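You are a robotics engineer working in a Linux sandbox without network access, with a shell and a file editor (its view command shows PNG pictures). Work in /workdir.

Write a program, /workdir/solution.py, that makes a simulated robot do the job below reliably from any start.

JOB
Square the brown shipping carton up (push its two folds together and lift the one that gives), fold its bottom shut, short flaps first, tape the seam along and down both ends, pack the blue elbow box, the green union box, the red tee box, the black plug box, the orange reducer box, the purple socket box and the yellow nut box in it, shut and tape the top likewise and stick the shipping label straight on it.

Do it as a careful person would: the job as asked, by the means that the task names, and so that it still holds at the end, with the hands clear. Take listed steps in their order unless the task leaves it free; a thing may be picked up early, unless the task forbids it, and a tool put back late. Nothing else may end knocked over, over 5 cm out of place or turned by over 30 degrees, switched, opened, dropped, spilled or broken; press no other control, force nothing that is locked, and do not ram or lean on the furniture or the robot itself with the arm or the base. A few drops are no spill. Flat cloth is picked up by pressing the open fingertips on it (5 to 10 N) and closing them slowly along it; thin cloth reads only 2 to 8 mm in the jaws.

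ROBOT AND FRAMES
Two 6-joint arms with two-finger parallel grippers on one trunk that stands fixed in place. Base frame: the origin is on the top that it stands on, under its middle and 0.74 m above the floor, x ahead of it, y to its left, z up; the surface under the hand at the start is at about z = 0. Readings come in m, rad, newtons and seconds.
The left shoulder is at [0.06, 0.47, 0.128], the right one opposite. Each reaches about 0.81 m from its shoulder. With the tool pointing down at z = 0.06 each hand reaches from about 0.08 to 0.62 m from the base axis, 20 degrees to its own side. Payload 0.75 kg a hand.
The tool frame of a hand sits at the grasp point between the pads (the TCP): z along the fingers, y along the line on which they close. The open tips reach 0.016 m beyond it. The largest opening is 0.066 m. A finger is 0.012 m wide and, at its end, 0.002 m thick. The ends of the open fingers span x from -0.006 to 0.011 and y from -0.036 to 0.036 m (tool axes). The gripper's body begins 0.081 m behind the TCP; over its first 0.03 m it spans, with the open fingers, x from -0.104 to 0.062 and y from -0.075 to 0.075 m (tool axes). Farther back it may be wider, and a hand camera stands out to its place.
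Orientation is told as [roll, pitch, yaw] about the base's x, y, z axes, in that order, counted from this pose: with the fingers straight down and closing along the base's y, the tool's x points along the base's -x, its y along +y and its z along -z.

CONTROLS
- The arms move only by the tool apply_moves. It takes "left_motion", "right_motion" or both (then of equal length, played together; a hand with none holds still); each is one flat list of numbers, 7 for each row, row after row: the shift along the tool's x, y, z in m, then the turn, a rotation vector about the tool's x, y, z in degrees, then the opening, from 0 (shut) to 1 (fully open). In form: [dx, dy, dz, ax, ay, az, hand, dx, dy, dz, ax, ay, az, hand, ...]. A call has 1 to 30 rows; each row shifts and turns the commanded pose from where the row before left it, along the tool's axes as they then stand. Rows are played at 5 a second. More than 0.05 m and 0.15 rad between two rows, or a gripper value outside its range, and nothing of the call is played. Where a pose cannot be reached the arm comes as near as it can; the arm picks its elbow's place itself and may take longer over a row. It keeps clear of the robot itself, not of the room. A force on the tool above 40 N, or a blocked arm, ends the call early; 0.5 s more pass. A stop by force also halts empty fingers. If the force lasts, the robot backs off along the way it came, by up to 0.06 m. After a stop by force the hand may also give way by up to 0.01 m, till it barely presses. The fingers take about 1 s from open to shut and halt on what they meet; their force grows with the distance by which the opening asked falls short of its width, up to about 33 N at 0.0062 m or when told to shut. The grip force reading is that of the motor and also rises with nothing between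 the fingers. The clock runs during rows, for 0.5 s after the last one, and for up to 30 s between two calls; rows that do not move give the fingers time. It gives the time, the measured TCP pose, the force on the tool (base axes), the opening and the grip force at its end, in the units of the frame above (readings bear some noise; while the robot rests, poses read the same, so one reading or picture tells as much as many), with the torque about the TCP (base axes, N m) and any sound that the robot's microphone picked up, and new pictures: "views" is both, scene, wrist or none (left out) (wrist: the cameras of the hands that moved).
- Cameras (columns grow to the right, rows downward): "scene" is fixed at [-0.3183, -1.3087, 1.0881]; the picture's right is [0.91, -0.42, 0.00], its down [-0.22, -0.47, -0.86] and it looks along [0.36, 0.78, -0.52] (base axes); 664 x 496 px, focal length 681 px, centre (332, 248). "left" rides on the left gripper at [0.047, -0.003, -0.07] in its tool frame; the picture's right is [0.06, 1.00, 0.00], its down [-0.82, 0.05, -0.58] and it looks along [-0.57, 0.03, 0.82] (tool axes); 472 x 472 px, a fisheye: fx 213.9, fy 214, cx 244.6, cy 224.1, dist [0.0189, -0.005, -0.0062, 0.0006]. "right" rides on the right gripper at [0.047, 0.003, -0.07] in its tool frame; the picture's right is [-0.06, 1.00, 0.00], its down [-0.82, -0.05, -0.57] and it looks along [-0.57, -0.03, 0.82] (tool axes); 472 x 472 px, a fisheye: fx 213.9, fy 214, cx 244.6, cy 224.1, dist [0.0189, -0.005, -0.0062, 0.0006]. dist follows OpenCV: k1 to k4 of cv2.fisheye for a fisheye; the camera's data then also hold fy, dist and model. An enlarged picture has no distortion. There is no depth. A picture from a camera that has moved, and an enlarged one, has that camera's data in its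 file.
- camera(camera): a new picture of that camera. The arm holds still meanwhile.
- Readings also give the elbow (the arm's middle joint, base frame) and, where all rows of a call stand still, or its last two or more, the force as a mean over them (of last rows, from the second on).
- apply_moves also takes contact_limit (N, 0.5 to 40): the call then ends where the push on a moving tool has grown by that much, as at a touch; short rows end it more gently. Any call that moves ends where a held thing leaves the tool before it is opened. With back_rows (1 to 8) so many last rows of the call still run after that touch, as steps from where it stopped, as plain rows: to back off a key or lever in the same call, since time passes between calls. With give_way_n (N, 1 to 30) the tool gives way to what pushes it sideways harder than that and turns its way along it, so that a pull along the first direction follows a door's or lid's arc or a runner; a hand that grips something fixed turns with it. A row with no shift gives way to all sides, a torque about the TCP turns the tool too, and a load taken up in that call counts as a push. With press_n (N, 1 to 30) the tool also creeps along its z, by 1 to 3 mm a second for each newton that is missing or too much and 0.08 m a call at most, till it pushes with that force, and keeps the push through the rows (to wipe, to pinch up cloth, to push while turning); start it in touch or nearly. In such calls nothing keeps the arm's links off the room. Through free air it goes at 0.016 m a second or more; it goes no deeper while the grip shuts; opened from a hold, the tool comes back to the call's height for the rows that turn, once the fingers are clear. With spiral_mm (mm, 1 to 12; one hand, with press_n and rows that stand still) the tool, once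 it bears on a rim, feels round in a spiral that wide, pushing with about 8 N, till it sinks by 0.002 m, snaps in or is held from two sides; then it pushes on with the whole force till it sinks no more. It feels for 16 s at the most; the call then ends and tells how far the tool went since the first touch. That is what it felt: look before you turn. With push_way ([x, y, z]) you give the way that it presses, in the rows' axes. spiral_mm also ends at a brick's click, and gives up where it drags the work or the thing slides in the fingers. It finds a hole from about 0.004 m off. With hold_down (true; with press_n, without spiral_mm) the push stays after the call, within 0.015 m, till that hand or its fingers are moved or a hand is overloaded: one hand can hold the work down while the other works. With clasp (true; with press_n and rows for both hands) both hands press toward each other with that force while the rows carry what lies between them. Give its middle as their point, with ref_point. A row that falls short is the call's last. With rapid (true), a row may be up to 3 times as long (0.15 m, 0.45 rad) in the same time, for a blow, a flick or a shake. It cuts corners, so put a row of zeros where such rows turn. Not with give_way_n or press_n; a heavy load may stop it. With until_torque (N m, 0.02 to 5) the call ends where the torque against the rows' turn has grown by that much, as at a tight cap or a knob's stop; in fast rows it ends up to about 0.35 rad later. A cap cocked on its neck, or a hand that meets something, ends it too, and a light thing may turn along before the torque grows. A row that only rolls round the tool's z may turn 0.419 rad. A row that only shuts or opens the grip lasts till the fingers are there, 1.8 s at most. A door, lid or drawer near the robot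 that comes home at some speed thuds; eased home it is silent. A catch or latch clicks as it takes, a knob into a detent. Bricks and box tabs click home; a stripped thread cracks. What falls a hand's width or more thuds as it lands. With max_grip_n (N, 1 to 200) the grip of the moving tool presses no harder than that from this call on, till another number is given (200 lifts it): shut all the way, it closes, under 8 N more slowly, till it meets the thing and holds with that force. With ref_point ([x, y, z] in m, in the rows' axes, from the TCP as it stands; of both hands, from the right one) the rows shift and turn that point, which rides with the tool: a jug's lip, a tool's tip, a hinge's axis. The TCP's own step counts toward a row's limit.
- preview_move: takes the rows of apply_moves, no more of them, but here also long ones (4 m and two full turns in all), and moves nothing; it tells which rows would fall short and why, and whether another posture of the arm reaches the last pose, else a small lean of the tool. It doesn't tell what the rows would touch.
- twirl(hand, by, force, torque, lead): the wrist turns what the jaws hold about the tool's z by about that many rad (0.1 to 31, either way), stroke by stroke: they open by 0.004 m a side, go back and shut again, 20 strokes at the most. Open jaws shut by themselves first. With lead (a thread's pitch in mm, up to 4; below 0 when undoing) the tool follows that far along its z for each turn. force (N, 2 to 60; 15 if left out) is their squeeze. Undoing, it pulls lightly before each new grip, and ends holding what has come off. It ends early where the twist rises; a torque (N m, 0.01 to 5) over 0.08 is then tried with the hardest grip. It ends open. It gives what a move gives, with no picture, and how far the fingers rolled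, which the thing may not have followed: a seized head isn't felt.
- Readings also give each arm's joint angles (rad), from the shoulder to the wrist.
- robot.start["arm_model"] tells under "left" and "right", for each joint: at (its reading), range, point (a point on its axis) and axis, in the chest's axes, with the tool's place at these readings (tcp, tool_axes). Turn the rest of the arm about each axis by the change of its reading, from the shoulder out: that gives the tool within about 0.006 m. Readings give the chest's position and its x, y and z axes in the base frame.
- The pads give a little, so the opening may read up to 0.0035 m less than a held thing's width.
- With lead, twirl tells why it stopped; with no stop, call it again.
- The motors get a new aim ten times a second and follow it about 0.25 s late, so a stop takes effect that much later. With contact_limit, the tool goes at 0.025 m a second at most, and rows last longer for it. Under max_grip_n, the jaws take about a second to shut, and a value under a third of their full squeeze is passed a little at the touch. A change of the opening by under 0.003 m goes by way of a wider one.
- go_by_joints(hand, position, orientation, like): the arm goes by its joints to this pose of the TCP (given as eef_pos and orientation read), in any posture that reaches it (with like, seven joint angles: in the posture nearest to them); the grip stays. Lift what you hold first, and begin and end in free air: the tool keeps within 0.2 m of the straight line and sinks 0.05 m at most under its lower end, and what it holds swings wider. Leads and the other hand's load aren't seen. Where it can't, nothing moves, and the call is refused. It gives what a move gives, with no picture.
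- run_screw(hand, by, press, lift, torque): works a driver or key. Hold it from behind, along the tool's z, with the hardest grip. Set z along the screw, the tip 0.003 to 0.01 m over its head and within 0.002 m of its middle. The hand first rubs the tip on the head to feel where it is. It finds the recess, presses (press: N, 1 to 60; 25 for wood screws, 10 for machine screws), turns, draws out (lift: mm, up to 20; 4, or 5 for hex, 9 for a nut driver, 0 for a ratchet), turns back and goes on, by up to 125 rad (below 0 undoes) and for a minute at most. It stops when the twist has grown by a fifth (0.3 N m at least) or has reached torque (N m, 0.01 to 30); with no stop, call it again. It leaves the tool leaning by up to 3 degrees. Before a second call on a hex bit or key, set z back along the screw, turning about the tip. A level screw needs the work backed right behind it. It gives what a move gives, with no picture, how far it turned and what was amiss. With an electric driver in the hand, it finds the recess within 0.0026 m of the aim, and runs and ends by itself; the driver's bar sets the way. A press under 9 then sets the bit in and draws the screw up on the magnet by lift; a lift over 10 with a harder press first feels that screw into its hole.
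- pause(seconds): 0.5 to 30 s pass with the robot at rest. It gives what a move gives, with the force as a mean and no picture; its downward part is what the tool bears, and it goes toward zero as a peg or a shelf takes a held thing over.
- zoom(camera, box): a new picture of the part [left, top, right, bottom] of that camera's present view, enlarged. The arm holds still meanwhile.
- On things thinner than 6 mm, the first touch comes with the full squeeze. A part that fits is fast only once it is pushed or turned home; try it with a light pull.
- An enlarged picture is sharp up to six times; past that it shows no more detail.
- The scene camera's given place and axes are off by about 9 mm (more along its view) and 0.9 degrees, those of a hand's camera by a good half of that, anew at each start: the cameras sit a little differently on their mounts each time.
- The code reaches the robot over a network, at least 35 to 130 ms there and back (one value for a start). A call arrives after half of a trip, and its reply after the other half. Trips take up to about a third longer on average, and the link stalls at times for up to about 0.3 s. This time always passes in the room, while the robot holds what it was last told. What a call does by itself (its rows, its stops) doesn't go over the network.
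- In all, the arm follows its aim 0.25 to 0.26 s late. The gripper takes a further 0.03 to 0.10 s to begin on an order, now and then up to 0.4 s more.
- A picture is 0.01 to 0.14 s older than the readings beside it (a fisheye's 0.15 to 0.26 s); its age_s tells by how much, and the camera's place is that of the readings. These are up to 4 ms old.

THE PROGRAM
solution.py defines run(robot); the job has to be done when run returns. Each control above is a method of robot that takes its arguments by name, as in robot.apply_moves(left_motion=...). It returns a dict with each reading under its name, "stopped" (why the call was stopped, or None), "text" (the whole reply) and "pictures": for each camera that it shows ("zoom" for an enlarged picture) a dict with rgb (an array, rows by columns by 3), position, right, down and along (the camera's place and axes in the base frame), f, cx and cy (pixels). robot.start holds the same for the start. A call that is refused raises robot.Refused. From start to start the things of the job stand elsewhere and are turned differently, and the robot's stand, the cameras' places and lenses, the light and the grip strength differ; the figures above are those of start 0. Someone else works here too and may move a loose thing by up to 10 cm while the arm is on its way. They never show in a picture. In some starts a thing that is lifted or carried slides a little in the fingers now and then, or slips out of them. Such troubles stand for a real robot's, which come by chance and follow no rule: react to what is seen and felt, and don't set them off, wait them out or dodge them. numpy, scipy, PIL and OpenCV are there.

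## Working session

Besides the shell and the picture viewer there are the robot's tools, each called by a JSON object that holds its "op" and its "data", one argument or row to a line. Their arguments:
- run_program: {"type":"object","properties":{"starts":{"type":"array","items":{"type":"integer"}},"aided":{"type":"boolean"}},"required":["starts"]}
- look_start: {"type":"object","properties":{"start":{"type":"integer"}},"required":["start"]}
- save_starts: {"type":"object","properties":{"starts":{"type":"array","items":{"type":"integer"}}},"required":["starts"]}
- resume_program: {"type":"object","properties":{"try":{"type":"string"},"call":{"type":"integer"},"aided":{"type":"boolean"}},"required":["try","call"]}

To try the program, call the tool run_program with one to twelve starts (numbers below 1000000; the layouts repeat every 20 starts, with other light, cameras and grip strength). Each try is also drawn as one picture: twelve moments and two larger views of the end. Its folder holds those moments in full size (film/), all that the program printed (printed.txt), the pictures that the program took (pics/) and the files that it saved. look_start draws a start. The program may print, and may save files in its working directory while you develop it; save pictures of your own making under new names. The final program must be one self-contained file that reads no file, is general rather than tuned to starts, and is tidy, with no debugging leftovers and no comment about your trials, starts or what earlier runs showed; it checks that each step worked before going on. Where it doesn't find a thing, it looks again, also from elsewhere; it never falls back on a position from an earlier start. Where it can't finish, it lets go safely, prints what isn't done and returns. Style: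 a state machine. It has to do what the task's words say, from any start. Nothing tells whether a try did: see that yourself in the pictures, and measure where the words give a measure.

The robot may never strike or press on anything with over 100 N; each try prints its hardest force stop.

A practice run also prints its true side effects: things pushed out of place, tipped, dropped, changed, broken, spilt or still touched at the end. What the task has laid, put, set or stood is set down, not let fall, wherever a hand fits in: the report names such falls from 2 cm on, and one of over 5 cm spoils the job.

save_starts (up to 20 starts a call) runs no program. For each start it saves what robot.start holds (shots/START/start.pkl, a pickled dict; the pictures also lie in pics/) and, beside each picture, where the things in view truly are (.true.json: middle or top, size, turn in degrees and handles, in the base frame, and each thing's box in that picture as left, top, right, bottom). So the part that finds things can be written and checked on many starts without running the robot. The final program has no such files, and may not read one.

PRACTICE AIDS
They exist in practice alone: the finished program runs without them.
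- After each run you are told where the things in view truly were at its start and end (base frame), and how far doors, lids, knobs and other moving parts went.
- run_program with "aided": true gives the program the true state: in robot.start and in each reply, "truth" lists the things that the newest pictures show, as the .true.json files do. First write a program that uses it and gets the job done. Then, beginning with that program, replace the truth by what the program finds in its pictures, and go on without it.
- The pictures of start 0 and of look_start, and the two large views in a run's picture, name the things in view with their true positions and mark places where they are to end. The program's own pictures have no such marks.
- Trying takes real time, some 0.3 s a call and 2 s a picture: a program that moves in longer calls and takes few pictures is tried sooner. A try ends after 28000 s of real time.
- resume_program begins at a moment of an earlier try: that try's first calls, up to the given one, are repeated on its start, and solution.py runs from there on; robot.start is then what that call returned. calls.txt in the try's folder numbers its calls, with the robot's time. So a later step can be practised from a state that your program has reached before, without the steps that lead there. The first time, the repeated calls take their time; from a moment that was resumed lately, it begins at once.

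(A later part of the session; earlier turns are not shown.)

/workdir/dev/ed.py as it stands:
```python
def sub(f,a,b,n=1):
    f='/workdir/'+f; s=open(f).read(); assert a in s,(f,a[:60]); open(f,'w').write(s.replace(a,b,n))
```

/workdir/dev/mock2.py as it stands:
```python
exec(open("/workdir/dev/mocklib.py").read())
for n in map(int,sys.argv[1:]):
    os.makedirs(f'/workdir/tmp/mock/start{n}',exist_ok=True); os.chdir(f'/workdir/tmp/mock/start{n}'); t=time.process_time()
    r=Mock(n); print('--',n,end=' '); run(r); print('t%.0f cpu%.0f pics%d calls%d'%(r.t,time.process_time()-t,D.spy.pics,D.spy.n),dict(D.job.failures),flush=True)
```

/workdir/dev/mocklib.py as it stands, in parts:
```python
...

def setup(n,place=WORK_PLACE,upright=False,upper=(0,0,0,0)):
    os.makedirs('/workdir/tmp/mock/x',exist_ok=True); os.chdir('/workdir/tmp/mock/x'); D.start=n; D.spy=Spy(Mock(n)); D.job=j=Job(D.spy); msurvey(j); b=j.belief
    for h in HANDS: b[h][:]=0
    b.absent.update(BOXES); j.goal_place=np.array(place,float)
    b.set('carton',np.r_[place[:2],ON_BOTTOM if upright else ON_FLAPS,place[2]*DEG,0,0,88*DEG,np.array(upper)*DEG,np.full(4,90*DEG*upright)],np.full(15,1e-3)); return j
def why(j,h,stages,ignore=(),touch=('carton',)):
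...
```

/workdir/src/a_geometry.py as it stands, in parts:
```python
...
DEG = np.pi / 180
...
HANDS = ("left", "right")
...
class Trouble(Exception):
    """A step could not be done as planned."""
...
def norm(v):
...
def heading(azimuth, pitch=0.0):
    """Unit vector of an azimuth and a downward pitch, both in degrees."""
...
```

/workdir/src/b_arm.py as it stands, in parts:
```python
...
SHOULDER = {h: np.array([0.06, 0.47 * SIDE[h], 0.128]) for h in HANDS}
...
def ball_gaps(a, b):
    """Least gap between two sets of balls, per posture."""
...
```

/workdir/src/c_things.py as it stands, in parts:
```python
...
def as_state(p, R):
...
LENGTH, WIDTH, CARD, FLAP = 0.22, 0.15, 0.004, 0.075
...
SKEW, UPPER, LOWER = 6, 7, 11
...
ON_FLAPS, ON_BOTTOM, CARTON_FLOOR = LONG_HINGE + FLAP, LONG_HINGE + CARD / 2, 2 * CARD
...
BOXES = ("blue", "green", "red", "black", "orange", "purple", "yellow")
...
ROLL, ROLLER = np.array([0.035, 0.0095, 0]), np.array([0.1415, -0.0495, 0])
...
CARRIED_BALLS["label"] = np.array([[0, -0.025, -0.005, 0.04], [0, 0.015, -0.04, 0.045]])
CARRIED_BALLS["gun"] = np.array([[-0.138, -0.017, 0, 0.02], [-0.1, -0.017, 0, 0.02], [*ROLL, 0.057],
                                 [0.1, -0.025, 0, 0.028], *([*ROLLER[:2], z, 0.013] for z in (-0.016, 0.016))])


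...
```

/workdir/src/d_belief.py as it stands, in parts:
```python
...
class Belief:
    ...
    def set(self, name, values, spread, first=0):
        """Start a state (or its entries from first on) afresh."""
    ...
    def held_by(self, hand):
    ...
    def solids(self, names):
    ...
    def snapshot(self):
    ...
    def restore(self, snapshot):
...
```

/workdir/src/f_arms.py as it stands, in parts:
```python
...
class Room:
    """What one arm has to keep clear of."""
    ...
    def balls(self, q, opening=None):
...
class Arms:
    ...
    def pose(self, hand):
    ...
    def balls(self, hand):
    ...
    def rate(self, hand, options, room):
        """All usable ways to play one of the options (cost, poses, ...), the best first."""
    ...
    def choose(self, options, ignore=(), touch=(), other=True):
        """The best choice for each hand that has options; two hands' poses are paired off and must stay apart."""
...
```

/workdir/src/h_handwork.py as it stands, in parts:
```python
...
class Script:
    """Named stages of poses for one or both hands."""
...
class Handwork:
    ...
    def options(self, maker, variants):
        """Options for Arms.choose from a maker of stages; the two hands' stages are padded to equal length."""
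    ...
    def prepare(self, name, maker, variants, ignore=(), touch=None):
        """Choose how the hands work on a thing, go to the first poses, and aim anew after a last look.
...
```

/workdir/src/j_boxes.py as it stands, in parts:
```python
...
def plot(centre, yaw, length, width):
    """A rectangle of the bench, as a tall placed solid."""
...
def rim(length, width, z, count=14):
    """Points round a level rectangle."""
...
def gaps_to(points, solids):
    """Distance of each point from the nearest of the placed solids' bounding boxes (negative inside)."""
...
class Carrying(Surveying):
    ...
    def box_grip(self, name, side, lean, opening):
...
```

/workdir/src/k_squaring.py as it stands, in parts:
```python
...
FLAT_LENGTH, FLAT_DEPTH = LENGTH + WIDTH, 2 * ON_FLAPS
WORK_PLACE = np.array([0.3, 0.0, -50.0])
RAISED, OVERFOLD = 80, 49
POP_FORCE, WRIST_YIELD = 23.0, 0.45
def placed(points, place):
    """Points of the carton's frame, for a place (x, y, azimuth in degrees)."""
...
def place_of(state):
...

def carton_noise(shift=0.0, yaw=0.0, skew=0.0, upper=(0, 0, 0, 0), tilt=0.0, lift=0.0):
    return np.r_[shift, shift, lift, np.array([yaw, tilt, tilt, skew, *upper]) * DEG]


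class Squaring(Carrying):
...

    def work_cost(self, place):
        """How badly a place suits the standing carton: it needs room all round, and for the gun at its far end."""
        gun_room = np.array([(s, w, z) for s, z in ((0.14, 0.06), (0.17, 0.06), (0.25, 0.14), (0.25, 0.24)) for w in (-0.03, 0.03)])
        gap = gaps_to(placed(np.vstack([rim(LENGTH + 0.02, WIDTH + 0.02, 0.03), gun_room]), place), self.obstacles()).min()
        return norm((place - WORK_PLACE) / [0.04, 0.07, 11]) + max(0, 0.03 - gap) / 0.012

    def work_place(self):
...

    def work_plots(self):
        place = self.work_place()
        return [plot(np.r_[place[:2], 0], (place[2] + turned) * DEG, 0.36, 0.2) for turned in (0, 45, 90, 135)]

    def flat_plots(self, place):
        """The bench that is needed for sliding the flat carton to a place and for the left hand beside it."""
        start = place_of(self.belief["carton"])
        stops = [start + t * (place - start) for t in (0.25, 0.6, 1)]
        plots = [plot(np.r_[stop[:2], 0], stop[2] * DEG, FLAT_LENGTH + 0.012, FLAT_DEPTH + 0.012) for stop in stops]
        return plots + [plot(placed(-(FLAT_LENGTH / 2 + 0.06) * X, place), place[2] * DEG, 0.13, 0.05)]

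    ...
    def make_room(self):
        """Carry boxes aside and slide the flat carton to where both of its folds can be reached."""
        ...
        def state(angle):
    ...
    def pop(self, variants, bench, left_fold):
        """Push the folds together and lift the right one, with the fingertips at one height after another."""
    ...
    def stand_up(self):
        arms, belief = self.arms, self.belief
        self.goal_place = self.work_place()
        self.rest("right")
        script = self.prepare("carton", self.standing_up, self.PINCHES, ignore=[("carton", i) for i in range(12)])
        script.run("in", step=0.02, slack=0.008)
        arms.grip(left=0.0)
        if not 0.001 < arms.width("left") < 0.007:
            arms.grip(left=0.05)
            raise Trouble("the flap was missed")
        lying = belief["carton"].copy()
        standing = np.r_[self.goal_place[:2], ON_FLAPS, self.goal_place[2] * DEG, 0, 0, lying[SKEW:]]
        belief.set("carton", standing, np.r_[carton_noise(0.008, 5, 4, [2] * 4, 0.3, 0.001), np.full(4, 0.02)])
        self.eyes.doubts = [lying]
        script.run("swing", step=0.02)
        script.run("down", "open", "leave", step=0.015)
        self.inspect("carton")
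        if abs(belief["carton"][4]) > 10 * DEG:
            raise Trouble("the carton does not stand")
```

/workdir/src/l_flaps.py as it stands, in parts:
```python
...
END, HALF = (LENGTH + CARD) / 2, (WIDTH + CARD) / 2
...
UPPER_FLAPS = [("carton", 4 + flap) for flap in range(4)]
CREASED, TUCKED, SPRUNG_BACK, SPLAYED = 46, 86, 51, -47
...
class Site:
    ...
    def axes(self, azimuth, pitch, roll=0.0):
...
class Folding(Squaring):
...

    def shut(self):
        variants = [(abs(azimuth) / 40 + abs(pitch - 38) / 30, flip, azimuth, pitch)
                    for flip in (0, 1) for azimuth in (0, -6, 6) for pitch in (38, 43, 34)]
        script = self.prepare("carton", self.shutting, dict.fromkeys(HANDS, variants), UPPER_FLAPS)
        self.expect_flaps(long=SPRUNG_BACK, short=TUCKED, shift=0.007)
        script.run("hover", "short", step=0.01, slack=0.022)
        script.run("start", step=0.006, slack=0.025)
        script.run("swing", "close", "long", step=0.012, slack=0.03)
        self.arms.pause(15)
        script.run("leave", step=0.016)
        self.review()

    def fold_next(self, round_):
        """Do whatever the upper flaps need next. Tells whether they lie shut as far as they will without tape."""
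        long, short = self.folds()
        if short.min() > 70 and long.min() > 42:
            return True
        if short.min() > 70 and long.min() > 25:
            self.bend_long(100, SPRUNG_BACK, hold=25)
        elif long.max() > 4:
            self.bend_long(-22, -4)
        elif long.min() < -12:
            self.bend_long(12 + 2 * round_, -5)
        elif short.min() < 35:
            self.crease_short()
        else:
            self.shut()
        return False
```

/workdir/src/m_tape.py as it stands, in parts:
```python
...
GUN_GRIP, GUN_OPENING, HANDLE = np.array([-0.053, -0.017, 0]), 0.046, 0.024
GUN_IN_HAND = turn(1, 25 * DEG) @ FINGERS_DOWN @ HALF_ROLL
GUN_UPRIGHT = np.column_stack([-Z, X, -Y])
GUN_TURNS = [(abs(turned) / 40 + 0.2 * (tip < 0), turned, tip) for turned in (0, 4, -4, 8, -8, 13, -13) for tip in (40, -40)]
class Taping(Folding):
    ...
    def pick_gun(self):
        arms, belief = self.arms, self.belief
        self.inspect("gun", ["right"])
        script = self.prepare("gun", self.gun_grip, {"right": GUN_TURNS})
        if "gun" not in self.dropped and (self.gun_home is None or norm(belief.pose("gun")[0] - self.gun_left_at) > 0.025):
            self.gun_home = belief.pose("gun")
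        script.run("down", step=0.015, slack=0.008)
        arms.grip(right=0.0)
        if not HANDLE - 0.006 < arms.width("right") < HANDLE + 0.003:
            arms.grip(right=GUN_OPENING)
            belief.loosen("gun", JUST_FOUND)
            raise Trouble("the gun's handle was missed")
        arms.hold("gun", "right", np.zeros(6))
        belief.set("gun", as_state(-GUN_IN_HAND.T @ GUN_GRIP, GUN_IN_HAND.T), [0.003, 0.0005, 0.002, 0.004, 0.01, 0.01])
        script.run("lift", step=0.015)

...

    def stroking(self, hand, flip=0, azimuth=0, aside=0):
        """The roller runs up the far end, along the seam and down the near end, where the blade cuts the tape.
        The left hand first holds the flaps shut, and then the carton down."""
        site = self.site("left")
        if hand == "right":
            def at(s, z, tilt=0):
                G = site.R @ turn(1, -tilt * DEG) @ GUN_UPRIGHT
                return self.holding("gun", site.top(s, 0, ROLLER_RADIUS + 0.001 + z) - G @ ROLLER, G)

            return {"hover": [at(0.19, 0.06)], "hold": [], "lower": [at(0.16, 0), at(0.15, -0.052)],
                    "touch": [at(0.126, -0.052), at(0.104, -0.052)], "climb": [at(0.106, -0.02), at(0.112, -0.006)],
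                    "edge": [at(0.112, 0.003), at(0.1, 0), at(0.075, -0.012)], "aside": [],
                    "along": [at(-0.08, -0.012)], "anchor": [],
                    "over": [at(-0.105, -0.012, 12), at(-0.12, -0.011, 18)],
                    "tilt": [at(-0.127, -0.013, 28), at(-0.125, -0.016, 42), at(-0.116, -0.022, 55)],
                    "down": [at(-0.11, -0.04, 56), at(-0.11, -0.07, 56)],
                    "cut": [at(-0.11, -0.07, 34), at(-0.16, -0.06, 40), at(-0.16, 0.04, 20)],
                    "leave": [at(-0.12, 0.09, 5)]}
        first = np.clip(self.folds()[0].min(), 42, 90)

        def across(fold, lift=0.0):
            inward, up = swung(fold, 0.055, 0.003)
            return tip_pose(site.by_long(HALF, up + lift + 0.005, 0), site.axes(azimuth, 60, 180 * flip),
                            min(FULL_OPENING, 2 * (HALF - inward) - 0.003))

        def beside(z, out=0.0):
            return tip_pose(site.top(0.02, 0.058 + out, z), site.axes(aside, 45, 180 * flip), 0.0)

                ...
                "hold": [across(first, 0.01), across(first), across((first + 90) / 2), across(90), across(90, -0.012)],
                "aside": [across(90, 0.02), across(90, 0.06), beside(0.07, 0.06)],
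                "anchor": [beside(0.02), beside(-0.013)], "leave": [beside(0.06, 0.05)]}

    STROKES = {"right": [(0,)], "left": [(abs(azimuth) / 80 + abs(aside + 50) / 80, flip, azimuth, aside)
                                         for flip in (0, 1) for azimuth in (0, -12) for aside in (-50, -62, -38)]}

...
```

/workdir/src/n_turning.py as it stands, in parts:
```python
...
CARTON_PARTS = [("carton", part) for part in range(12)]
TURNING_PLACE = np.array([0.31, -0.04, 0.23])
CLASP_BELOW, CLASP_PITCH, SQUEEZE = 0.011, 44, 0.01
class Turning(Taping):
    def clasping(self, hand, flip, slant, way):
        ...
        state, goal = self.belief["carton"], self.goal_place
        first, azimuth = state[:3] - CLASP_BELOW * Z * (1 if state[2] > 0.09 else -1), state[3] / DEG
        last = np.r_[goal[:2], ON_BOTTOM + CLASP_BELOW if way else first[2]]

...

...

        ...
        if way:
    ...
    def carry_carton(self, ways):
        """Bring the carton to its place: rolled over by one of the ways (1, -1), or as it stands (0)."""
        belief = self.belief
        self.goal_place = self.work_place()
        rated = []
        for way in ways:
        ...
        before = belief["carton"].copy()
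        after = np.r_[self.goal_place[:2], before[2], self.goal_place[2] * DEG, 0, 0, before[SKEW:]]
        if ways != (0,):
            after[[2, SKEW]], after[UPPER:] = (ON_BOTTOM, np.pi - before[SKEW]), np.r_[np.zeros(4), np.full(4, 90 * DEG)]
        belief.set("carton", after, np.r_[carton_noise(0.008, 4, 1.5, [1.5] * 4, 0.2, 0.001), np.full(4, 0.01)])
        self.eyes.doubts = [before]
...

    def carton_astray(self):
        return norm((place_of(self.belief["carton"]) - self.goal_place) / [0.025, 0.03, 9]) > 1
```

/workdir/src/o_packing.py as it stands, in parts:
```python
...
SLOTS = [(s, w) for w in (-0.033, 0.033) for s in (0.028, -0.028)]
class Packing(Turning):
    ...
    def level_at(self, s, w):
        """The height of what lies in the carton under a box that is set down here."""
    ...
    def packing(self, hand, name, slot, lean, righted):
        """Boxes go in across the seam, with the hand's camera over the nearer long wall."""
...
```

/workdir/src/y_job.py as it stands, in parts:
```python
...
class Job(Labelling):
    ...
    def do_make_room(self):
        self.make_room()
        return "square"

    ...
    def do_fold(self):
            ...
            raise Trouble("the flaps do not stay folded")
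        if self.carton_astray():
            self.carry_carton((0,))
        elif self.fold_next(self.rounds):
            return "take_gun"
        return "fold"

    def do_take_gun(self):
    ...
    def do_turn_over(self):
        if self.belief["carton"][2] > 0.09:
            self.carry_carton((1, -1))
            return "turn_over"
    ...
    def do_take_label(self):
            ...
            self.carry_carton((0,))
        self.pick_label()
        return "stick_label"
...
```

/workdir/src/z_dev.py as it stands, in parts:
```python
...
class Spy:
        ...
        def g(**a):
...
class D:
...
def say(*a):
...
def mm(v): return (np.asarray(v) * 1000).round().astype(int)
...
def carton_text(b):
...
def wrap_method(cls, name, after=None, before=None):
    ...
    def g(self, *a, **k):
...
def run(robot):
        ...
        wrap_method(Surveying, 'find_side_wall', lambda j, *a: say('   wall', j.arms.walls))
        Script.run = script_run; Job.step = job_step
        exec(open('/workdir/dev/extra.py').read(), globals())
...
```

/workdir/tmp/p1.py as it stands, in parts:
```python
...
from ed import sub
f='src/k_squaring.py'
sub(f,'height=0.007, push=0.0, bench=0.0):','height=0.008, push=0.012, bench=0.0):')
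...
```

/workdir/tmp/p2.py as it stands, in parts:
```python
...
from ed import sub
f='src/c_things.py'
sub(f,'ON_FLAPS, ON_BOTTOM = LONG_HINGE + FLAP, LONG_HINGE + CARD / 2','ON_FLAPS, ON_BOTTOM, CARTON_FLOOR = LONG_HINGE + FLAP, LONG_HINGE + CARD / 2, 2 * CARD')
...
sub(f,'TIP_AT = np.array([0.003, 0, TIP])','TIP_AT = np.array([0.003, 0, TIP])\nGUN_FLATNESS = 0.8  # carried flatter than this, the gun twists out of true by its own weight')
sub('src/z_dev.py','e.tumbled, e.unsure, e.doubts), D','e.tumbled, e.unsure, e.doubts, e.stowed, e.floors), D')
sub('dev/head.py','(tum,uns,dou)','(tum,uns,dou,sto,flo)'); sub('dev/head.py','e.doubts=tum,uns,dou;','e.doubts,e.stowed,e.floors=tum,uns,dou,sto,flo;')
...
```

```bash
cd /workdir; cat > tmp/f2.py <<'EOF'
exec(open("/workdir/dev/mocklib.py").read())
def sc(j,maker,var,ign=()):
    try: ch=j.arms.choose(j.options(maker,var),ign,['carton'],other=False); return '%3d'%min(99,100*min(c.score for c in ch.values()))
    except Trouble as t: return '  '+('L' if 'left' in str(t) else 'R' if 'right' in str(t) else 'B')
SH=dict.fromkeys(HANDS,[(abs(az)/40+abs(p-38)/30,f,az,p) for f in (0,1) for az in (0,-6,6) for p in (38,43)])
print('cells: shut-bottom shut-top tape-bottom tape-top; columns az -50 -57 -64 -71 -78')
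js={up:setup(4,WORK_PLACE,up,(0,46,0,46)) for up in (0,1)}
for j in js.values(): j.belief.absent.update(['feeder','leaflet','gun'])
for x in (0.27,0.3,0.33):
  for y in (-0.08,-0.04,0,0.04):
    row=[]
    for az in (-50,-57,-64,-71,-78):
        o=''
        for tape in (0,1):
          for up,j in js.items():
            b=j.belief; b['carton'][[0,1,3]]=x,y,az*DEG
            if tape:
                b.set('gun',as_state(-GUN_IN_HAND.T@GUN_GRIP,GUN_IN_HAND.T),np.zeros(6)); b.holder['gun']='right'; b['carton'][7:11]=np.array([51,86,51,86])*DEG
                o+=sc(j,j.stroking,j.STROKES,UPPER_FLAPS); b.holder.pop('gun'); b.absent.add('gun'); b['carton'][7:11]=np.array([0,46,0,46])*DEG
            else: o+=sc(j,j.shutting,SH,UPPER_FLAPS)
        row.append(o)
    print(x,'%5.2f'%y,' |'.join(row))
EOF
time python3 tmp/f2.py
```

```text
cells: shut-bottom shut-top tape-bottom tape-top; columns az -50 -57 -64 -71 -78
0.27 -0.08  93 94  R  R | 80 80  R  R | 80 70  R  R | 79 79  B  R | 92 92  L  B
0.27 -0.04  51 80  R  R | 47 65  R  R | 80 43  4  R | 92 77  B  1 | 92 92  B  B
0.27  0.00   L  L  R  R |  L  L  R  R |-22 33 28  R | 62 77  R  R | 92 92  R  R
0.27  0.04   L  L  R  R |  L  L  R  R |  L  L  R  R |  5 63  R  R | 77 95  R  R
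0.3 -0.08  93 83 34  R | 80 80 54  R | 79 79  B  R | 92 78  L  B | 92 92  L  L
0.3 -0.04  80 80 20  R | 80 65 61  R | 79 64 58  R | 92 79  B 56 | 92 92  L  B
0.3  0.00   L  8 39  R |-11 30 82  R | 59 64 95 70 | 92 84  R  R | 92 95  R  R
0.3  0.04   L  L 67  R |  L  L 82 35 | -3 50  R  R | 77 92  R  R | 92 95  R  R
0.33 -0.08  85 80  L 37 | 80 80  L 45 | 79 79  L  B | 92 84  L  L | 92 92  L  L
0.33 -0.04  80 80 81 31 | 80 65 96 44 | 79 73  B 71 | 92 92  L  B | 92 92  R  L
0.33  0.00  17 65 82 31 | 62 42 96 37 | 93 77  B 79 | 92 92  R  R | 92 95  R  R
0.33  0.04   L  L 96 47 | -4 39 68 79 | 76 81  R  R | 92 95  R  R | 92 95  R  R
real	0m47.250s
user	0m46.678s
sys	0m0.540s
```

```bash
cd /workdir; cat > tmp/f3.py <<'EOF'
exec(open("/workdir/dev/mocklib.py").read())
js={up:setup(4,WORK_PLACE,up,(51,86,51,86)) for up in (0,1)}
for j in js.values(): b=j.belief; b.absent.update(['feeder','leaflet']); b.set('gun',as_state(-GUN_IN_HAND.T@GUN_GRIP,GUN_IN_HAND.T),np.zeros(6)); b.holder['gun']='right'
for place in ((0.3,-0.04,-57),(0.3,-0.04,-71),(0.3,0,-71),(0.32,-0.02,-64),(0.33,0,-71),(0.33,-0.04,-71),(0.33,-0.08,-78)):
  print(place)
  for up,j in js.items():
    j.belief['carton'][[0,1,3]]=np.array(place)*[1,1,DEG]; a=j.arms
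    print('  R',why(j,'right',j.stroking('right'),UPPER_FLAPS),' L',why(j,'left',j.stroking('left',0,0,-50),UPPER_FLAPS))
    op=j.options(j.stroking,{'right':[(0,)],'left':[(0,0,0,-50)]}); rooms={h:Room(a,h,UPPER_FLAPS,['carton'],other=False) for h in HANDS}; ch={h:a.rate(h,op[h],rooms[h]) for h in HANDS}
    if all(ch.values()):
        names=[(n,k) for n,ps in j.stroking('right').items() for k in range(max(len(ps),len(j.stroking('left').get(n,()))))]
        B=[rooms[h].balls(ch[h][0].postures,ch[h][0].openings) for h in HANDS]; g=ball_gaps(*B); i=g.argmin(); d=np.linalg.norm(B[0][i,:,None,:3]-B[1][i,None,:,:3],axis=2)-B[0][i,:,None,3]-B[1][i,None,:,3]
        print('     pair',int(g.min()*1000),names[i],np.unravel_index(d.argmin(),d.shape))
EOF
python3 tmp/f3.py | sed 's/np.int64//g'
```

```text
(0.3, -0.04, -57)
  R m-0.05 j3@hover0 g12@cut1 | m0.60 j1@cut1 g12@cut1  L m0.52 j2@aside2 g47@anchor1 | lost@aside2
     pair 4 ('anchor', 1) ((24), (28))
  R m-0.06 j5@hover0 g-6@cut1 | m0.42 j4@touch1 g-6@cut1  L m0.66 j1@anchor1 g47@anchor1 | lost@aside2
(0.3, -0.04, -71)
  R m0.35 j1@cut1 g42@cut1 | m0.35 j1@cut1 g42@cut1  L lost@aside2 | lost@aside2
  R m0.26 j5@lower1 g12@down1 | m0.27 j1@cut1 g12@down1  L m0.15 j2@aside2 g47@anchor1 | m-0.01 j3@hover0 g47@anchor1
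     pair 2 ('cut', 1) ((5), (26))
(0.3, 0, -71)
  R lost@cut1 | lost@cut1  L lost@aside2 | lost@aside2
  R lost@cut1 | lost@cut1  L m0.51 j1@aside2 g47@anchor1 | m0.02 j3@hover0 g47@anchor1
(0.32, -0.02, -64)
  R m0.26 j5@lower1 g47@cut1 | m0.40 j1@cut1 g47@cut1  L lost@aside2 | lost@aside2
  R m0.15 j5@lower1 g12@down1 | m0.31 j1@cut1 g12@down1  L m0.51 j1@aside2 g47@anchor1 | m-0.06 j3@hover0 g47@anchor1
     pair 4 ('anchor', 1) ((24), (28))
(0.33, 0, -71)
  R lost@cut1 | lost@cut1  L lost@aside2 | lost@aside2
  R lost@cut1 | lost@cut1  L m0.15 j2@aside2 g47@anchor1 | m0.05 j3@hover0 g47@anchor1
(0.33, -0.04, -71)
  R m0.34 j1@cut1 g52@cut0 | m0.34 j1@cut1 g52@cut0  L lost@aside2 | lost@aside2
  R m0.23 j5@lower1 g29@down1 | m0.26 j1@cut1 g29@down1  L lost@aside2 | lost@aside2
(0.33, -0.08, -78)
  R m0.40 j1@cut1 g52@cut0 | m0.40 j1@cut1 g52@cut0  L out of reach
  R m0.28 j5@lower1 g37@down1 | m0.25 j4@touch1 g37@down1  L lost@aside2 | lost@aside2
```

```bash
cd /workdir; cat > tmp/p3.py <<'EOF'
import sys; sys.path.insert(0,'dev')
from ed import sub
sub('src/c_things.py','''[-0.1, -0.017, 0, 0.02], [*ROLL, 0.057],
''','''[-0.1, -0.017, 0, 0.02],
                                 *([*(ROLL + 0.024 * heading(azimuth)), 0.038] for azimuth in range(0, 360, 72)),
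''')
f='src/m_tape.py'
sub(f,'at(-0.16, -0.06, 40), at(-0.16, 0.04, 20)],','at(-0.135, -0.06, 30), at(-0.14, 0.04, 20)],')
sub(f,'azimuth=0, aside=0):','azimuth=0, aside=0, pitch=45):')
sub(f,'site.axes(aside, 45, 180 * flip)','site.axes(aside, pitch, 180 * flip)')
sub(f,'beside(0.07, 0.06)]','beside(0.06, 0.025)]'); sub(f,'[beside(0.06, 0.05)]','[beside(0.06, 0.025)]')
sub(f,'''(abs(azimuth) / 80 + abs(aside + 50) / 80, flip, azimuth, aside)
                                         for flip in (0, 1) for azimuth in (0, -12) for aside in (-50, -62, -38)]}''','''(abs(azimuth) / 150 + abs(aside + 50) / 150 + (pitch - 45) / 150, flip, azimuth, aside, pitch)
                                         for flip in (0, 1) for azimuth in (0, -12) for aside in (-50, -65, -35) for pitch in (45, 57)]}''')
EOF
python3 tmp/p3.py; sed -i 's/for x in (0.27,0.3,0.33)/for x in (0.28,0.31,0.34)/; s/(-0.08,-0.04,0,0.04)/(-0.06,-0.03,0,0.03,0.06)/; s/(-50,-57,-64,-71,-78)/(-55,-61,-67,-73)/; s/-50 -57 -64 -71 -78/-55 -61 -67 -73/' tmp/f2.py; python3 tmp/f2.py &
cat > tmp/f4.py <<'EOF'
exec(open("/workdir/dev/mocklib.py").read())
o=[]
for n in range(20):
    j=setup(n); b=j.belief; o.append('%d f%s %d l%d'%(n,mm(b['feeder'][:2]),b['feeder'][3]/DEG,b['leaflet'][0]*1000))
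print(' | '.join(o))
EOF
python3 tmp/f4.py; wait
```

```text
0 f[ 294 -219] -90 l526 | 1 f[ 322 -283] -74 l470 | 2 f[ 366 -222] -94 l496 | 3 f[ 252 -274] -106 l480 | 4 f[ 124 -254] -58 l480 | 5 f[ 348 -246] -90 l529 | 6 f[ 263 -240] -84 l505 | 7 f[ 240 -227] -85 l492 | 8 f[ 298 -224] -84 l510 | 9 f[ 280 -229] -104 l525 | 10 f[ 267 -228] -113 l523 | 11 f[ 398 -281] -101 l597 | 12 f[ 333 -233] -88 l506 | 13 f[ 251 -231] -81 l487 | 14 f[ 369 -231] -89 l636 | 15 f[ 348 -277] -77 l470 | 16 f[ 311 -169] -96 l539 | 17 f[ 376 -241] -89 l480 | 18 f[ 356 -221] -85 l504 | 19 f[ 199 -278] -78 l470
cells: shut-bottom shut-top tape-bottom tape-top; columns az -55 -61 -67 -73
0.28 -0.06  80 80  R  R | 80 65  2  R | 79 62 56  R | 92 79  B  8
0.28 -0.03  24 65  R  R | 54 47 24  R | 79 63 95 15 | 92 78  B 60
0.28  0.00   L-22  6  R |-27 27 62  R | 40 68 86 16 | 80 86  R  B
0.28  0.03   L  L 35  R |  L  L 62  R |-10 45  R  R | 69 92  R  R
0.28  0.06   L  L 41  R |  L  L  R  R |  L 21  R  R | 55 82  R  R
0.31 -0.06  80 80 96  R | 80 67 96  7 | 79 79 86 26 | 92 87  B  B
0.31 -0.03  80 65 97  R | 80 55 96  7 | 92 77  B 49 | 92 92  B  B
0.31  0.00  -5 36 96  R | 55 53 96 41 | 85 77  B 95 | 92 92  R  B
0.31  0.03   L-20 96 43 |  0 47 95 92 | 69 81  R  R | 92 95  R  R
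0.31  0.06   L  L 96 82 |-29 23  R  R | 54 82  R  R | 92 95  R  R
0.34 -0.06  80 80 96 70 | 79 79 86 92 | 92 79  B 76 | 92 92  L  B
0.34 -0.03  80 64 97 70 | 79 64 96 91 | 92 79  B 86 | 92 92  B  B
0.34  0.00  73 44 96 70 | 79 62 86 96 | 92 80  B 86 | 92 92  R  B
0.34  0.03  17 38 96 96 | 74 77  B 87 | 92 92  R  R | 92 95  R  R
0.34  0.06 -19 26 96 81 | 55 81  R  R | 92 95  R  R | 92 95  R  R
```

```bash
cd /workdir; cat > tmp/p4.py <<'EOF'
import sys; sys.path.insert(0,'dev')
from ed import sub
f='src/k_squaring.py'
s=open(f).read(); a=s.index('    def work_cost'); b=s.index('    def flat_plots')
s=s[:a]+'''    def work_plots(self):
        return [plot(np.r_[self.goal_place[:2], 0], (self.goal_place[2] + turned) * DEG, 0.36, 0.2) for turned in (0, 45, 90, 135)]

'''+s[b:]
s=s.replace("        self.goal_place = self.work_place()\n","").replace('WORK_PLACE = np.array([0.3, 0.0, -50.0])\n','')
s=s.replace('''def carton_noise(''','''def standing_carton(place, upright, long=0, short=0, skew=np.pi / 2):
    """The state of the carton on its shut bottom, or else bottom up on its straight top flaps."""
    return np.r_[place[:2], ON_BOTTOM if upright else ON_FLAPS, place[2] * DEG, 0, 0, skew,
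                 np.array([long, short] * 2 + [90 * upright] * 4) * DEG]


def carton_noise(''')
s=s.replace('''        standing = np.r_[self.goal_place[:2], ON_FLAPS, self.goal_place[2] * DEG, 0, 0, lying[SKEW:]]
''','''        standing = standing_carton(self.goal_place, False, skew=lying[SKEW])
''')
open(f,'w').write(s)
f='src/l_flaps.py'
sub(f,'''    def shut(self):
        variants = [(abs(azimuth) / 40 + abs(pitch - 38) / 30, flip, azimuth, pitch)
                    for flip in (0, 1) for azimuth in (0, -6, 6) for pitch in (38, 43, 34)]
        script = self.prepare("carton", self.shutting, dict.fromkeys(HANDS, variants), UPPER_FLAPS)''','''    STRADDLES = dict.fromkeys(HANDS, [(abs(azimuth) / 40 + abs(pitch - 38) / 30, flip, azimuth, pitch)
                                      for flip in (0, 1) for azimuth in (0, -6, 6) for pitch in (38, 43)])

    def shut(self):
        script = self.prepare("carton", self.shutting, self.STRADDLES, UPPER_FLAPS)''')
sub(f,'''    def fold_next(self, round_):
        """Do whatever the upper flaps need next. Tells whether they lie shut as far as they will without tape."""
        long, short = self.folds()
        if short.min() > 70 and long.min() > 42:
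            return True
        if short.min() > 70 and long.min() > 25:''','''    def folded(self):
        """Whether the upper flaps lie shut as far as they will without tape."""
        long, short = self.folds()
        return short.min() > 70 and long.min() > 42

    def fold_next(self, round_):
        """Do whatever the upper flaps need next."""
        long, short = self.folds()
        if short.min() > 70 and long.min() > 25:''')
sub(f,'''            self.shut()
        return False
''','''            self.shut()
''')
f='src/m_tape.py'
sub(f,'[at(0.19, 0.06)], "hold": [], "lower": [at(0.16, 0), at(0.15, -0.052)]','[at(0.17, 0.06)], "hold": [], "lower": [at(0.15, 0), at(0.141, -0.052)]')
sub(f,'GUN_UPRIGHT =','GUN_HELD = as_state(-GUN_IN_HAND.T @ GUN_GRIP, GUN_IN_HAND.T)\nGUN_UPRIGHT =')
sub(f,'as_state(-GUN_IN_HAND.T @ GUN_GRIP, GUN_IN_HAND.T), [0.003','GUN_HELD, [0.003')
f='src/n_turning.py'
s=open(f).read(); a=s.index('    def carton_astray')
s=s[:a]+'''    def upright(self):
        return self.belief["carton"][2] < (ON_BOTTOM + ON_FLAPS) / 2

    def ease(self, job, place, upright):
        """The planner's score for folding or taping with the carton at a place; -1 if it cannot be done there."""
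        belief = self.belief
        before, holder = belief.snapshot(), dict(belief.holder)
        if job == "fold":
            maker, variants, folds = self.shutting, self.STRADDLES, (0, CREASED)
        else:
            maker, variants, folds = self.stroking, self.STROKES, (SPRUNG_BACK, TUCKED)
            belief["gun"][:], belief.holder["gun"] = GUN_HELD, "right"
        belief["carton"][:] = standing_carton(place, upright, *folds)
        try:
            choices = self.arms.choose(self.options(maker, variants), [*UPPER_FLAPS, *BOXES], ["carton"], other=False)
            return min(choice.score for choice in choices.values())
        except Trouble:
            return -1
        finally:
            belief.restore(before)
            belief.holder = holder

    def best_place(self, jobs, upright, boxes=BOXES):
        """Where the carton stands free and suits the first of the jobs, and the others too if possible."""
        obstacles = self.obstacles() + self.belief.solids([n for n in boxes if n not in self.packed])
        outline = np.vstack([rim(2 * END, 2 * HALF, z) for z in (0.01, 0.06)]
                            + [rim(2 * END, 2 * HALF + 2 * FLAP - 0.02, 0.11)] * upright)
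        ranked = []
        for place in map(np.array, itertools.product(np.arange(0.27, 0.36, 0.02), np.arange(-0.06, 0.13, 0.02), range(-74, -49, 6))):
            gap = gaps_to(placed(outline, place), obstacles).min()
            if gap > 0.01:
                ranked.append((0.1 * norm((place - WORK_PLACE) / [0.04, 0.05, 10]) + 25 * max(0, 0.03 - gap), place))
        best = np.inf, None
        for cost, place in sorted(ranked, key=lambda r: r[0])[:70]:
            for weight, job in zip((3, 1), jobs):
                if cost < best[0]:
                    cost += weight * max(0, 0.65 - self.ease(job, place, upright))
            best = min(best, (cost, place), key=lambda r: r[0])
        if best[0] > 3:
            raise Trouble("there is no room to work on the carton")
        return best[1]

    def suit_carton_to(self, *jobs):
        """Shift the carton if the first of the jobs is hard to do where it stands."""
        place, upright = place_of(self.belief["carton"]), self.upright()
        ease = self.ease(jobs[0], place, upright)
        if ease < 0.3:
            self.goal_place = self.best_place(jobs, upright)
            if self.ease(jobs[0], self.goal_place, upright) > ease + 0.15:
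                self.carry_carton((0,))


'''
s=s.replace("        self.goal_place = self.work_place()\n","").replace('TURNING_PLACE = ','WORK_PLACE, TURNING_PLACE = np.array([0.33, 0.0, -62]), ')
s=s.replace('(1 if state[2] > 0.09 else -1)','(-1 if self.upright() else 1)')
s=s.replace('''        after = np.r_[self.goal_place[:2], before[2], self.goal_place[2] * DEG, 0, 0, before[SKEW:]]
        if ways != (0,):
            after[[2, SKEW]], after[UPPER:] = (ON_BOTTOM, np.pi - before[SKEW]), np.r_[np.zeros(4), np.full(4, 90 * DEG)]
''','''        after = standing_carton(self.goal_place, True, skew=np.pi - before[SKEW])
        if ways == (0,):
            after[2], after[SKEW:] = before[2], before[SKEW:]
''')
open(f,'w').write(s)
f='src/y_job.py'
sub(f,'''        self.make_room()
''','''        self.goal_place = self.best_place(("fold", "tape"), False, boxes=())
        self.make_room()
''')
sub(f,'''        if self.carton_astray():
            self.carry_carton((0,))
        elif self.fold_next(self.rounds):
            return "take_gun"
        return "fold"
''','''        if self.folded():
            self.suit_carton_to("tape")
            return "take_gun"
        self.suit_carton_to("fold", "tape")
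        self.fold_next(self.rounds)
        return "fold"
''')
sub(f,'''        if self.belief["carton"][2] > 0.09:
''','''        if not self.upright():
            self.goal_place = self.best_place(("fold", "tape"), True)
''')
sub(f,'''        if self.carton_astray():
            self.carry_carton((0,))
        self.bend_long''','''        self.suit_carton_to("fold", "tape")
        self.bend_long''')
sub(f,'''        if self.carton_astray():
            self.carry_carton((0,))
        self.pick_label''','''        self.pick_label''')
sub('src/z_dev.py',"        Script.run = script_run;","        wrap_method(Turning, 'best_place', lambda j, r, c, jobs, up, **k: say('   place', jobs, r, [round(j.ease(x, r, up), 2) for x in jobs]))\n        Script.run = script_run;")
sub('dev/mocklib.py','place=WORK_PLACE','place=(0.33,0,-62)')
EOF
python3 tmp/p4.py; ./build.sh dev; (timeout 570 python3 dev/mock2.py 0 2 4 > tmp/ma.txt 2>&1 &  timeout 570 python3 dev/mock2.py 1 3 16 > tmp/mb.txt 2>&1; wait); cat tmp/ma.txt tmp/mb.txt | uniq | cut -c1-200; grep -h " place" tmp/mock/start{0,1,2,3,4,16}/log.txt
```

```text
3063 solution.py
-- 0 stick_label (top): the arms have no way to do this together
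stick_label (top): the arms have no way to do this together
Not done: stick_label
t728 cpu22 pics160 calls284 {'stick_label (top)': 5}
-- 2 stick_label (top): the arms have no way to do this together
stick_label (top): the arms have no way to do this together
Not done: stick_label
t737 cpu22 pics160 calls285 {'stick_label (top)': 5}
-- 4 pack (top): the left arm has no way to do this
pack (top): the left arm has no way to do this
Not done: pack
t402 cpu11 pics74 calls144 {'pack (top)': 5}
-- 1 pack (top): the left arm has no way to do this
pack (top): the left arm has no way to do this
Not done: pack
t488 cpu22 pics103 calls191 {'pack (top)': 5}
-- 3 pack (top): the left arm has no way to do this
pack (top): the left arm has no way to do this
Not done: pack
t438 cpu17 pics87 calls163 {'pack (top)': 5}
-- 16 stick_label (top): the arms have no way to do this together
stick_label (top): the arms have no way to do this together
Not done: stick_label
t696 cpu64 pics150 calls264 {'stick_label (top)': 5}
#4 t3    place ('fold', 'tape') [  0.31   0.02 -62.  ] [np.float64(0.8), np.float64(0.96)]
#137 t343    place ('fold', 'tape') [  0.33   0.02 -62.  ] [np.float64(0.73), np.float64(0.93)]
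#4 t5    place ('fold', 'tape') [  0.31  -0.02 -62.  ] [np.float64(0.8), np.float64(0.96)]
#138 t354    place ('fold', 'tape') [  0.31   0.   -68.  ] [np.float64(0.77), np.float64(0.86)]
#4 t3    place ('fold', 'tape') [  0.31   0.   -62.  ] [np.float64(0.8), np.float64(0.96)]
#129 t340    place ('fold', 'tape') [  0.33   0.02 -62.  ] [np.float64(0.77), np.float64(0.93)]
#4 t5    place ('fold', 'tape') [  0.33   0.   -62.  ] [np.float64(0.8), np.float64(0.96)]
#111 t301    place ('fold', 'tape') [  0.33   0.   -62.  ] [np.float64(0.65), np.float64(0.92)]
#4 t3    place ('fold', 'tape') [  0.33   0.   -62.  ] [np.float64(0.87), np.float64(0.77)]
#87 t264    place ('fold', 'tape') [  0.33   0.02 -62.  ] [np.float64(0.75), np.float64(0.9)]
#4 t3    place ('fold', 'tape') [  0.33   0.06 -50.  ] [np.float64(0.81), np.float64(0.96)]
#118 t317    place ('fold', 'tape') [  0.35   0.06 -56.  ] [np.float64(0.57), np.float64(0.56)]
```

```bash
cd /workdir; for n in 4 1 3; do grep -m1 TROUBLE tmp/mock/start$n/log.txt | cut -c1-200; done; cat > tmp/f5.py <<'EOF'
exec(open("/workdir/dev/mocklib.py").read())
def load(n,state):
    j=setup(n); f=sorted(glob.glob(f'/workdir/tmp/mock/start{n}/ck_*_{state}.pkl'),key=os.path.getmtime)[-1]
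    _,_,jj,a,e,b,_=pickle.load(open(f,'rb')); j.__dict__.update(jj); j.arms.__dict__.update(a); j.belief.__dict__.update(b); return j
def pair(j,maker,var,ign=(),touch=('carton',)):
    a=j.arms; op=j.options(maker,var); rooms={h:Room(a,h,ign,touch,other=False) for h in HANDS}; ch={h:a.rate(h,op[h],rooms[h]) for h in HANDS}
    S=[maker(h,*var[h][0][1:]) for h in HANDS]; names=[(n,k) for n in max(S,key=len) for k in range(max(len(s.get(n,())) for s in S))]
    for l in ch['left'][:4]:
        B=[rooms[h].balls(c.postures,c.openings) for h,c in zip(HANDS,(l,ch['right'][0]))]; g=ball_gaps(*B); i=g.argmin(); d=np.linalg.norm(B[0][i,:,None,:3]-B[1][i,None,:,:3],axis=2)-B[0][i,:,None,3]-B[1][i,None,:,3]
        print('  pair',l.option[2],round(l.score,2),round(ch['right'][0].score,2),int(g.min()*1000),names[i],[int(x) for x in np.unravel_index(d.argmin(),d.shape)])
EOF
cat > tmp/f6.py <<'EOF'
exec(open("/workdir/tmp/f5.py").read())
for n in (4,1,3):
    j=load(n,'pack'); b=j.belief; name=next(x for x in BOXES if x not in j.packed); print(n,name,b.held_by('left'),mm(b.pose(name)[0]),carton_text(b))
    if b.held_by('left'):
        for slot in SLOTS: print('  ',slot,round(j.level_at(*slot),3),why(j,'left',j.packing('left',name,slot,20,1),(),['carton',*j.packed]))
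    else:
        for lean in (0,20,-20): print('  ',lean,[why(j,'left',j.box_grip(name,s,lean,0.056),(),[name]) for s in (1,-1)])
j=load(0,'stick_label')
for side in (1,-1): pair(j,j.sticking,{'right':[(0,side)],'left':[(0,side,f,a) for f in (0,1) for a in (-20,)]})
EOF
python3 tmp/f6.py
```

```text
#144 t402 TROUBLE choose:241 < prepare:142 < pick_box:66 < pack_box:41 < do_pack:83 :: the left arm has no way to do this
#191 t488 TROUBLE choose:241 < prepare:142 < pack_box:49 < do_pack:83 :: the left arm has no way to do this
#163 t438 TROUBLE choose:241 < prepare:142 < pack_box:49 < do_pack:83 :: the left arm has no way to do this
4 black None [ 62 328  18] carton [330  20  53] [-62   0   0] sk100 up[-47   0 -47   0]
   0 ['m0.37 j2@down1 g-105@lift0 | m-0.08 j3@lift0 g-105@lift0', 'm0.36 j2@down1 g-106@lift0 | m-0.08 j3@lift0 g-106@lift0']
   20 ['m0.40 j2@down1 g-66@lift0 | m0.20 j3@hover0 g-66@lift0', 'm0.38 j2@down1 g-78@lift0 | m0.21 j3@hover0 g-78@lift0']
   -20 ['m0.36 j2@down1 g-88@lift0 | m0.22 j3@hover0 g-88@lift0', 'm0.38 j2@down1 g-77@lift0 | m0.21 j3@hover0 g-77@lift0']
1 black black [415 355 103] carton [310   0  53] [-68   0   0] sk100 up[-47   0 -47   0]
   (0.028, -0.033) 0.044 m0.08 j2@above0 g10@down0 | m-0.09 j3@down0 g10@down0
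   (-0.028, -0.033) 0.044 m0.64 j1@down0 g2@down0 | m-0.09 j3@above0 g2@down0
   (0.028, 0.033) 0.008 lost@above0 | lost@above0
   (-0.028, 0.033) 0.044 m0.62 j1@down0 g10@down0 | m-0.09 j3@above0 g10@down0
3 red red [394 314 103] carton [330   0  53] [-62   0   0] sk100 up[-47   0 -47   0]
   (0.028, -0.033) 0.008 lost@above0 | lost@above0
   (-0.028, -0.033) 0.044 m0.62 j4@above0 g2@down0 | m-0.08 j3@above0 g2@down0
   (0.028, 0.033) 0.008 lost@above0 | lost@above0
   (-0.028, 0.033) 0.044 m0.61 j4@above0 g10@down0 | lost@above0
  pair [1, 0, -20] 0.97 0.93 -25 ('open', 0) [14, 27]
  pair [1, 1, -20] 0.94 0.93 -24 ('open', 0) [10, 27]
  pair [1, 1, -20] 0.92 0.93 -24 ('open', 0) [10, 27]
  pair [1, 0, -20] 0.89 0.93 -25 ('open', 0) [14, 27]
  pair [-1, 0, -20] 0.97 0.93 -25 ('open', 0) [14, 27]
  pair [-1, 1, -20] 0.94 0.93 -24 ('open', 0) [10, 27]
  pair [-1, 1, -20] 0.72 0.93 -24 ('open', 0) [10, 27]
  pair [-1, 0, -20] 0.66 0.93 -25 ('open', 0) [14, 27]
```

```bash
cd /workdir; cat > tmp/f6.py <<'EOF'
exec(open("/workdir/tmp/f5.py").read())
j=load(4,'pack'); b=j.belief; name='black'; print(b[name][3]/DEG,j.arms.walls)
for lean in (40,-40,55,-55): print('  ',lean,[why(j,'left',j.box_grip(name,s,lean,0.056),(),[name]) for s in (1,-1)])
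o=[]
for n in range(20):
    j=setup(n); b=j.belief; b.absent-=set(BOXES)
    o.append('%d w%d '%(n,j.arms.walls[1]*1000)+' '.join('(%d,%d,%d)'%(*mm(b[x][:2]),b[x][3]/DEG%180) for x in BOXES if norm(b[x][:2]-SHOULDER['left'][:2])<0.23))
print(' | '.join(o))
EOF
python3 tmp/f6.py
```

```text
-2.0 [0.665 0.583]
   40 ['m0.48 j2@down1 g-8@down1 | m0.30 j4@lift0 g-8@down1', 'm0.43 j2@down1 g-15@lift0 | m0.32 j4@lift0 g-15@lift0']
   -40 ['m0.40 j2@down1 g-26@lift0 | m0.34 j4@lift0 g-26@lift0', 'm0.36 j5@down1 g-14@lift0 | m0.32 j4@lift0 g-14@lift0']
   55 ['m0.55 j2@down1 g-25@down1 | m0.17 j5@down1 g-25@down1', 'm0.45 j0@hover0 g-16@down1 | m0.18 j5@down1 g-16@down1']
   -55 ['m0.18 j5@down1 g-22@down1 | m0.25 j4@lift0 g-22@down1', 'm0.17 j5@down1 g-20@down1 | m0.22 j4@lift0 g-20@down1']
0 w628 (188,378,178) (285,446,159) | 1 w583 (179,283,113) (74,299,56) | 2 w633 (214,410,84) | 3 w583 (90,319,34) (187,328,77) | 4 w583 (259,450,121) (62,328,178) (221,338,154) | 5 w633 (140,275,74) (257,497,90) | 6 w633 (194,311,134) (232,419,60) | 7 w633 (100,298,22) | 8 w603 (235,339,86) (256,484,179) | 9 w633 (243,453,90) (174,360,168) | 10 w633 (160,297,14) (225,388,87) | 11 w583 (266,449,7) (233,343,175) | 12 w633 (270,538,156) (256,400,43) | 13 w633 (259,375,22) (245,461,117) | 14 w633  | 15 w583 (225,352,111) (231,452,109) | 16 w683 (272,390,101) (149,271,16) (221,511,22) | 17 w626 (184,367,109) | 18 w633 (96,302,151) (242,517,38) | 19 w583 (139,334,44) (259,454,147)
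```

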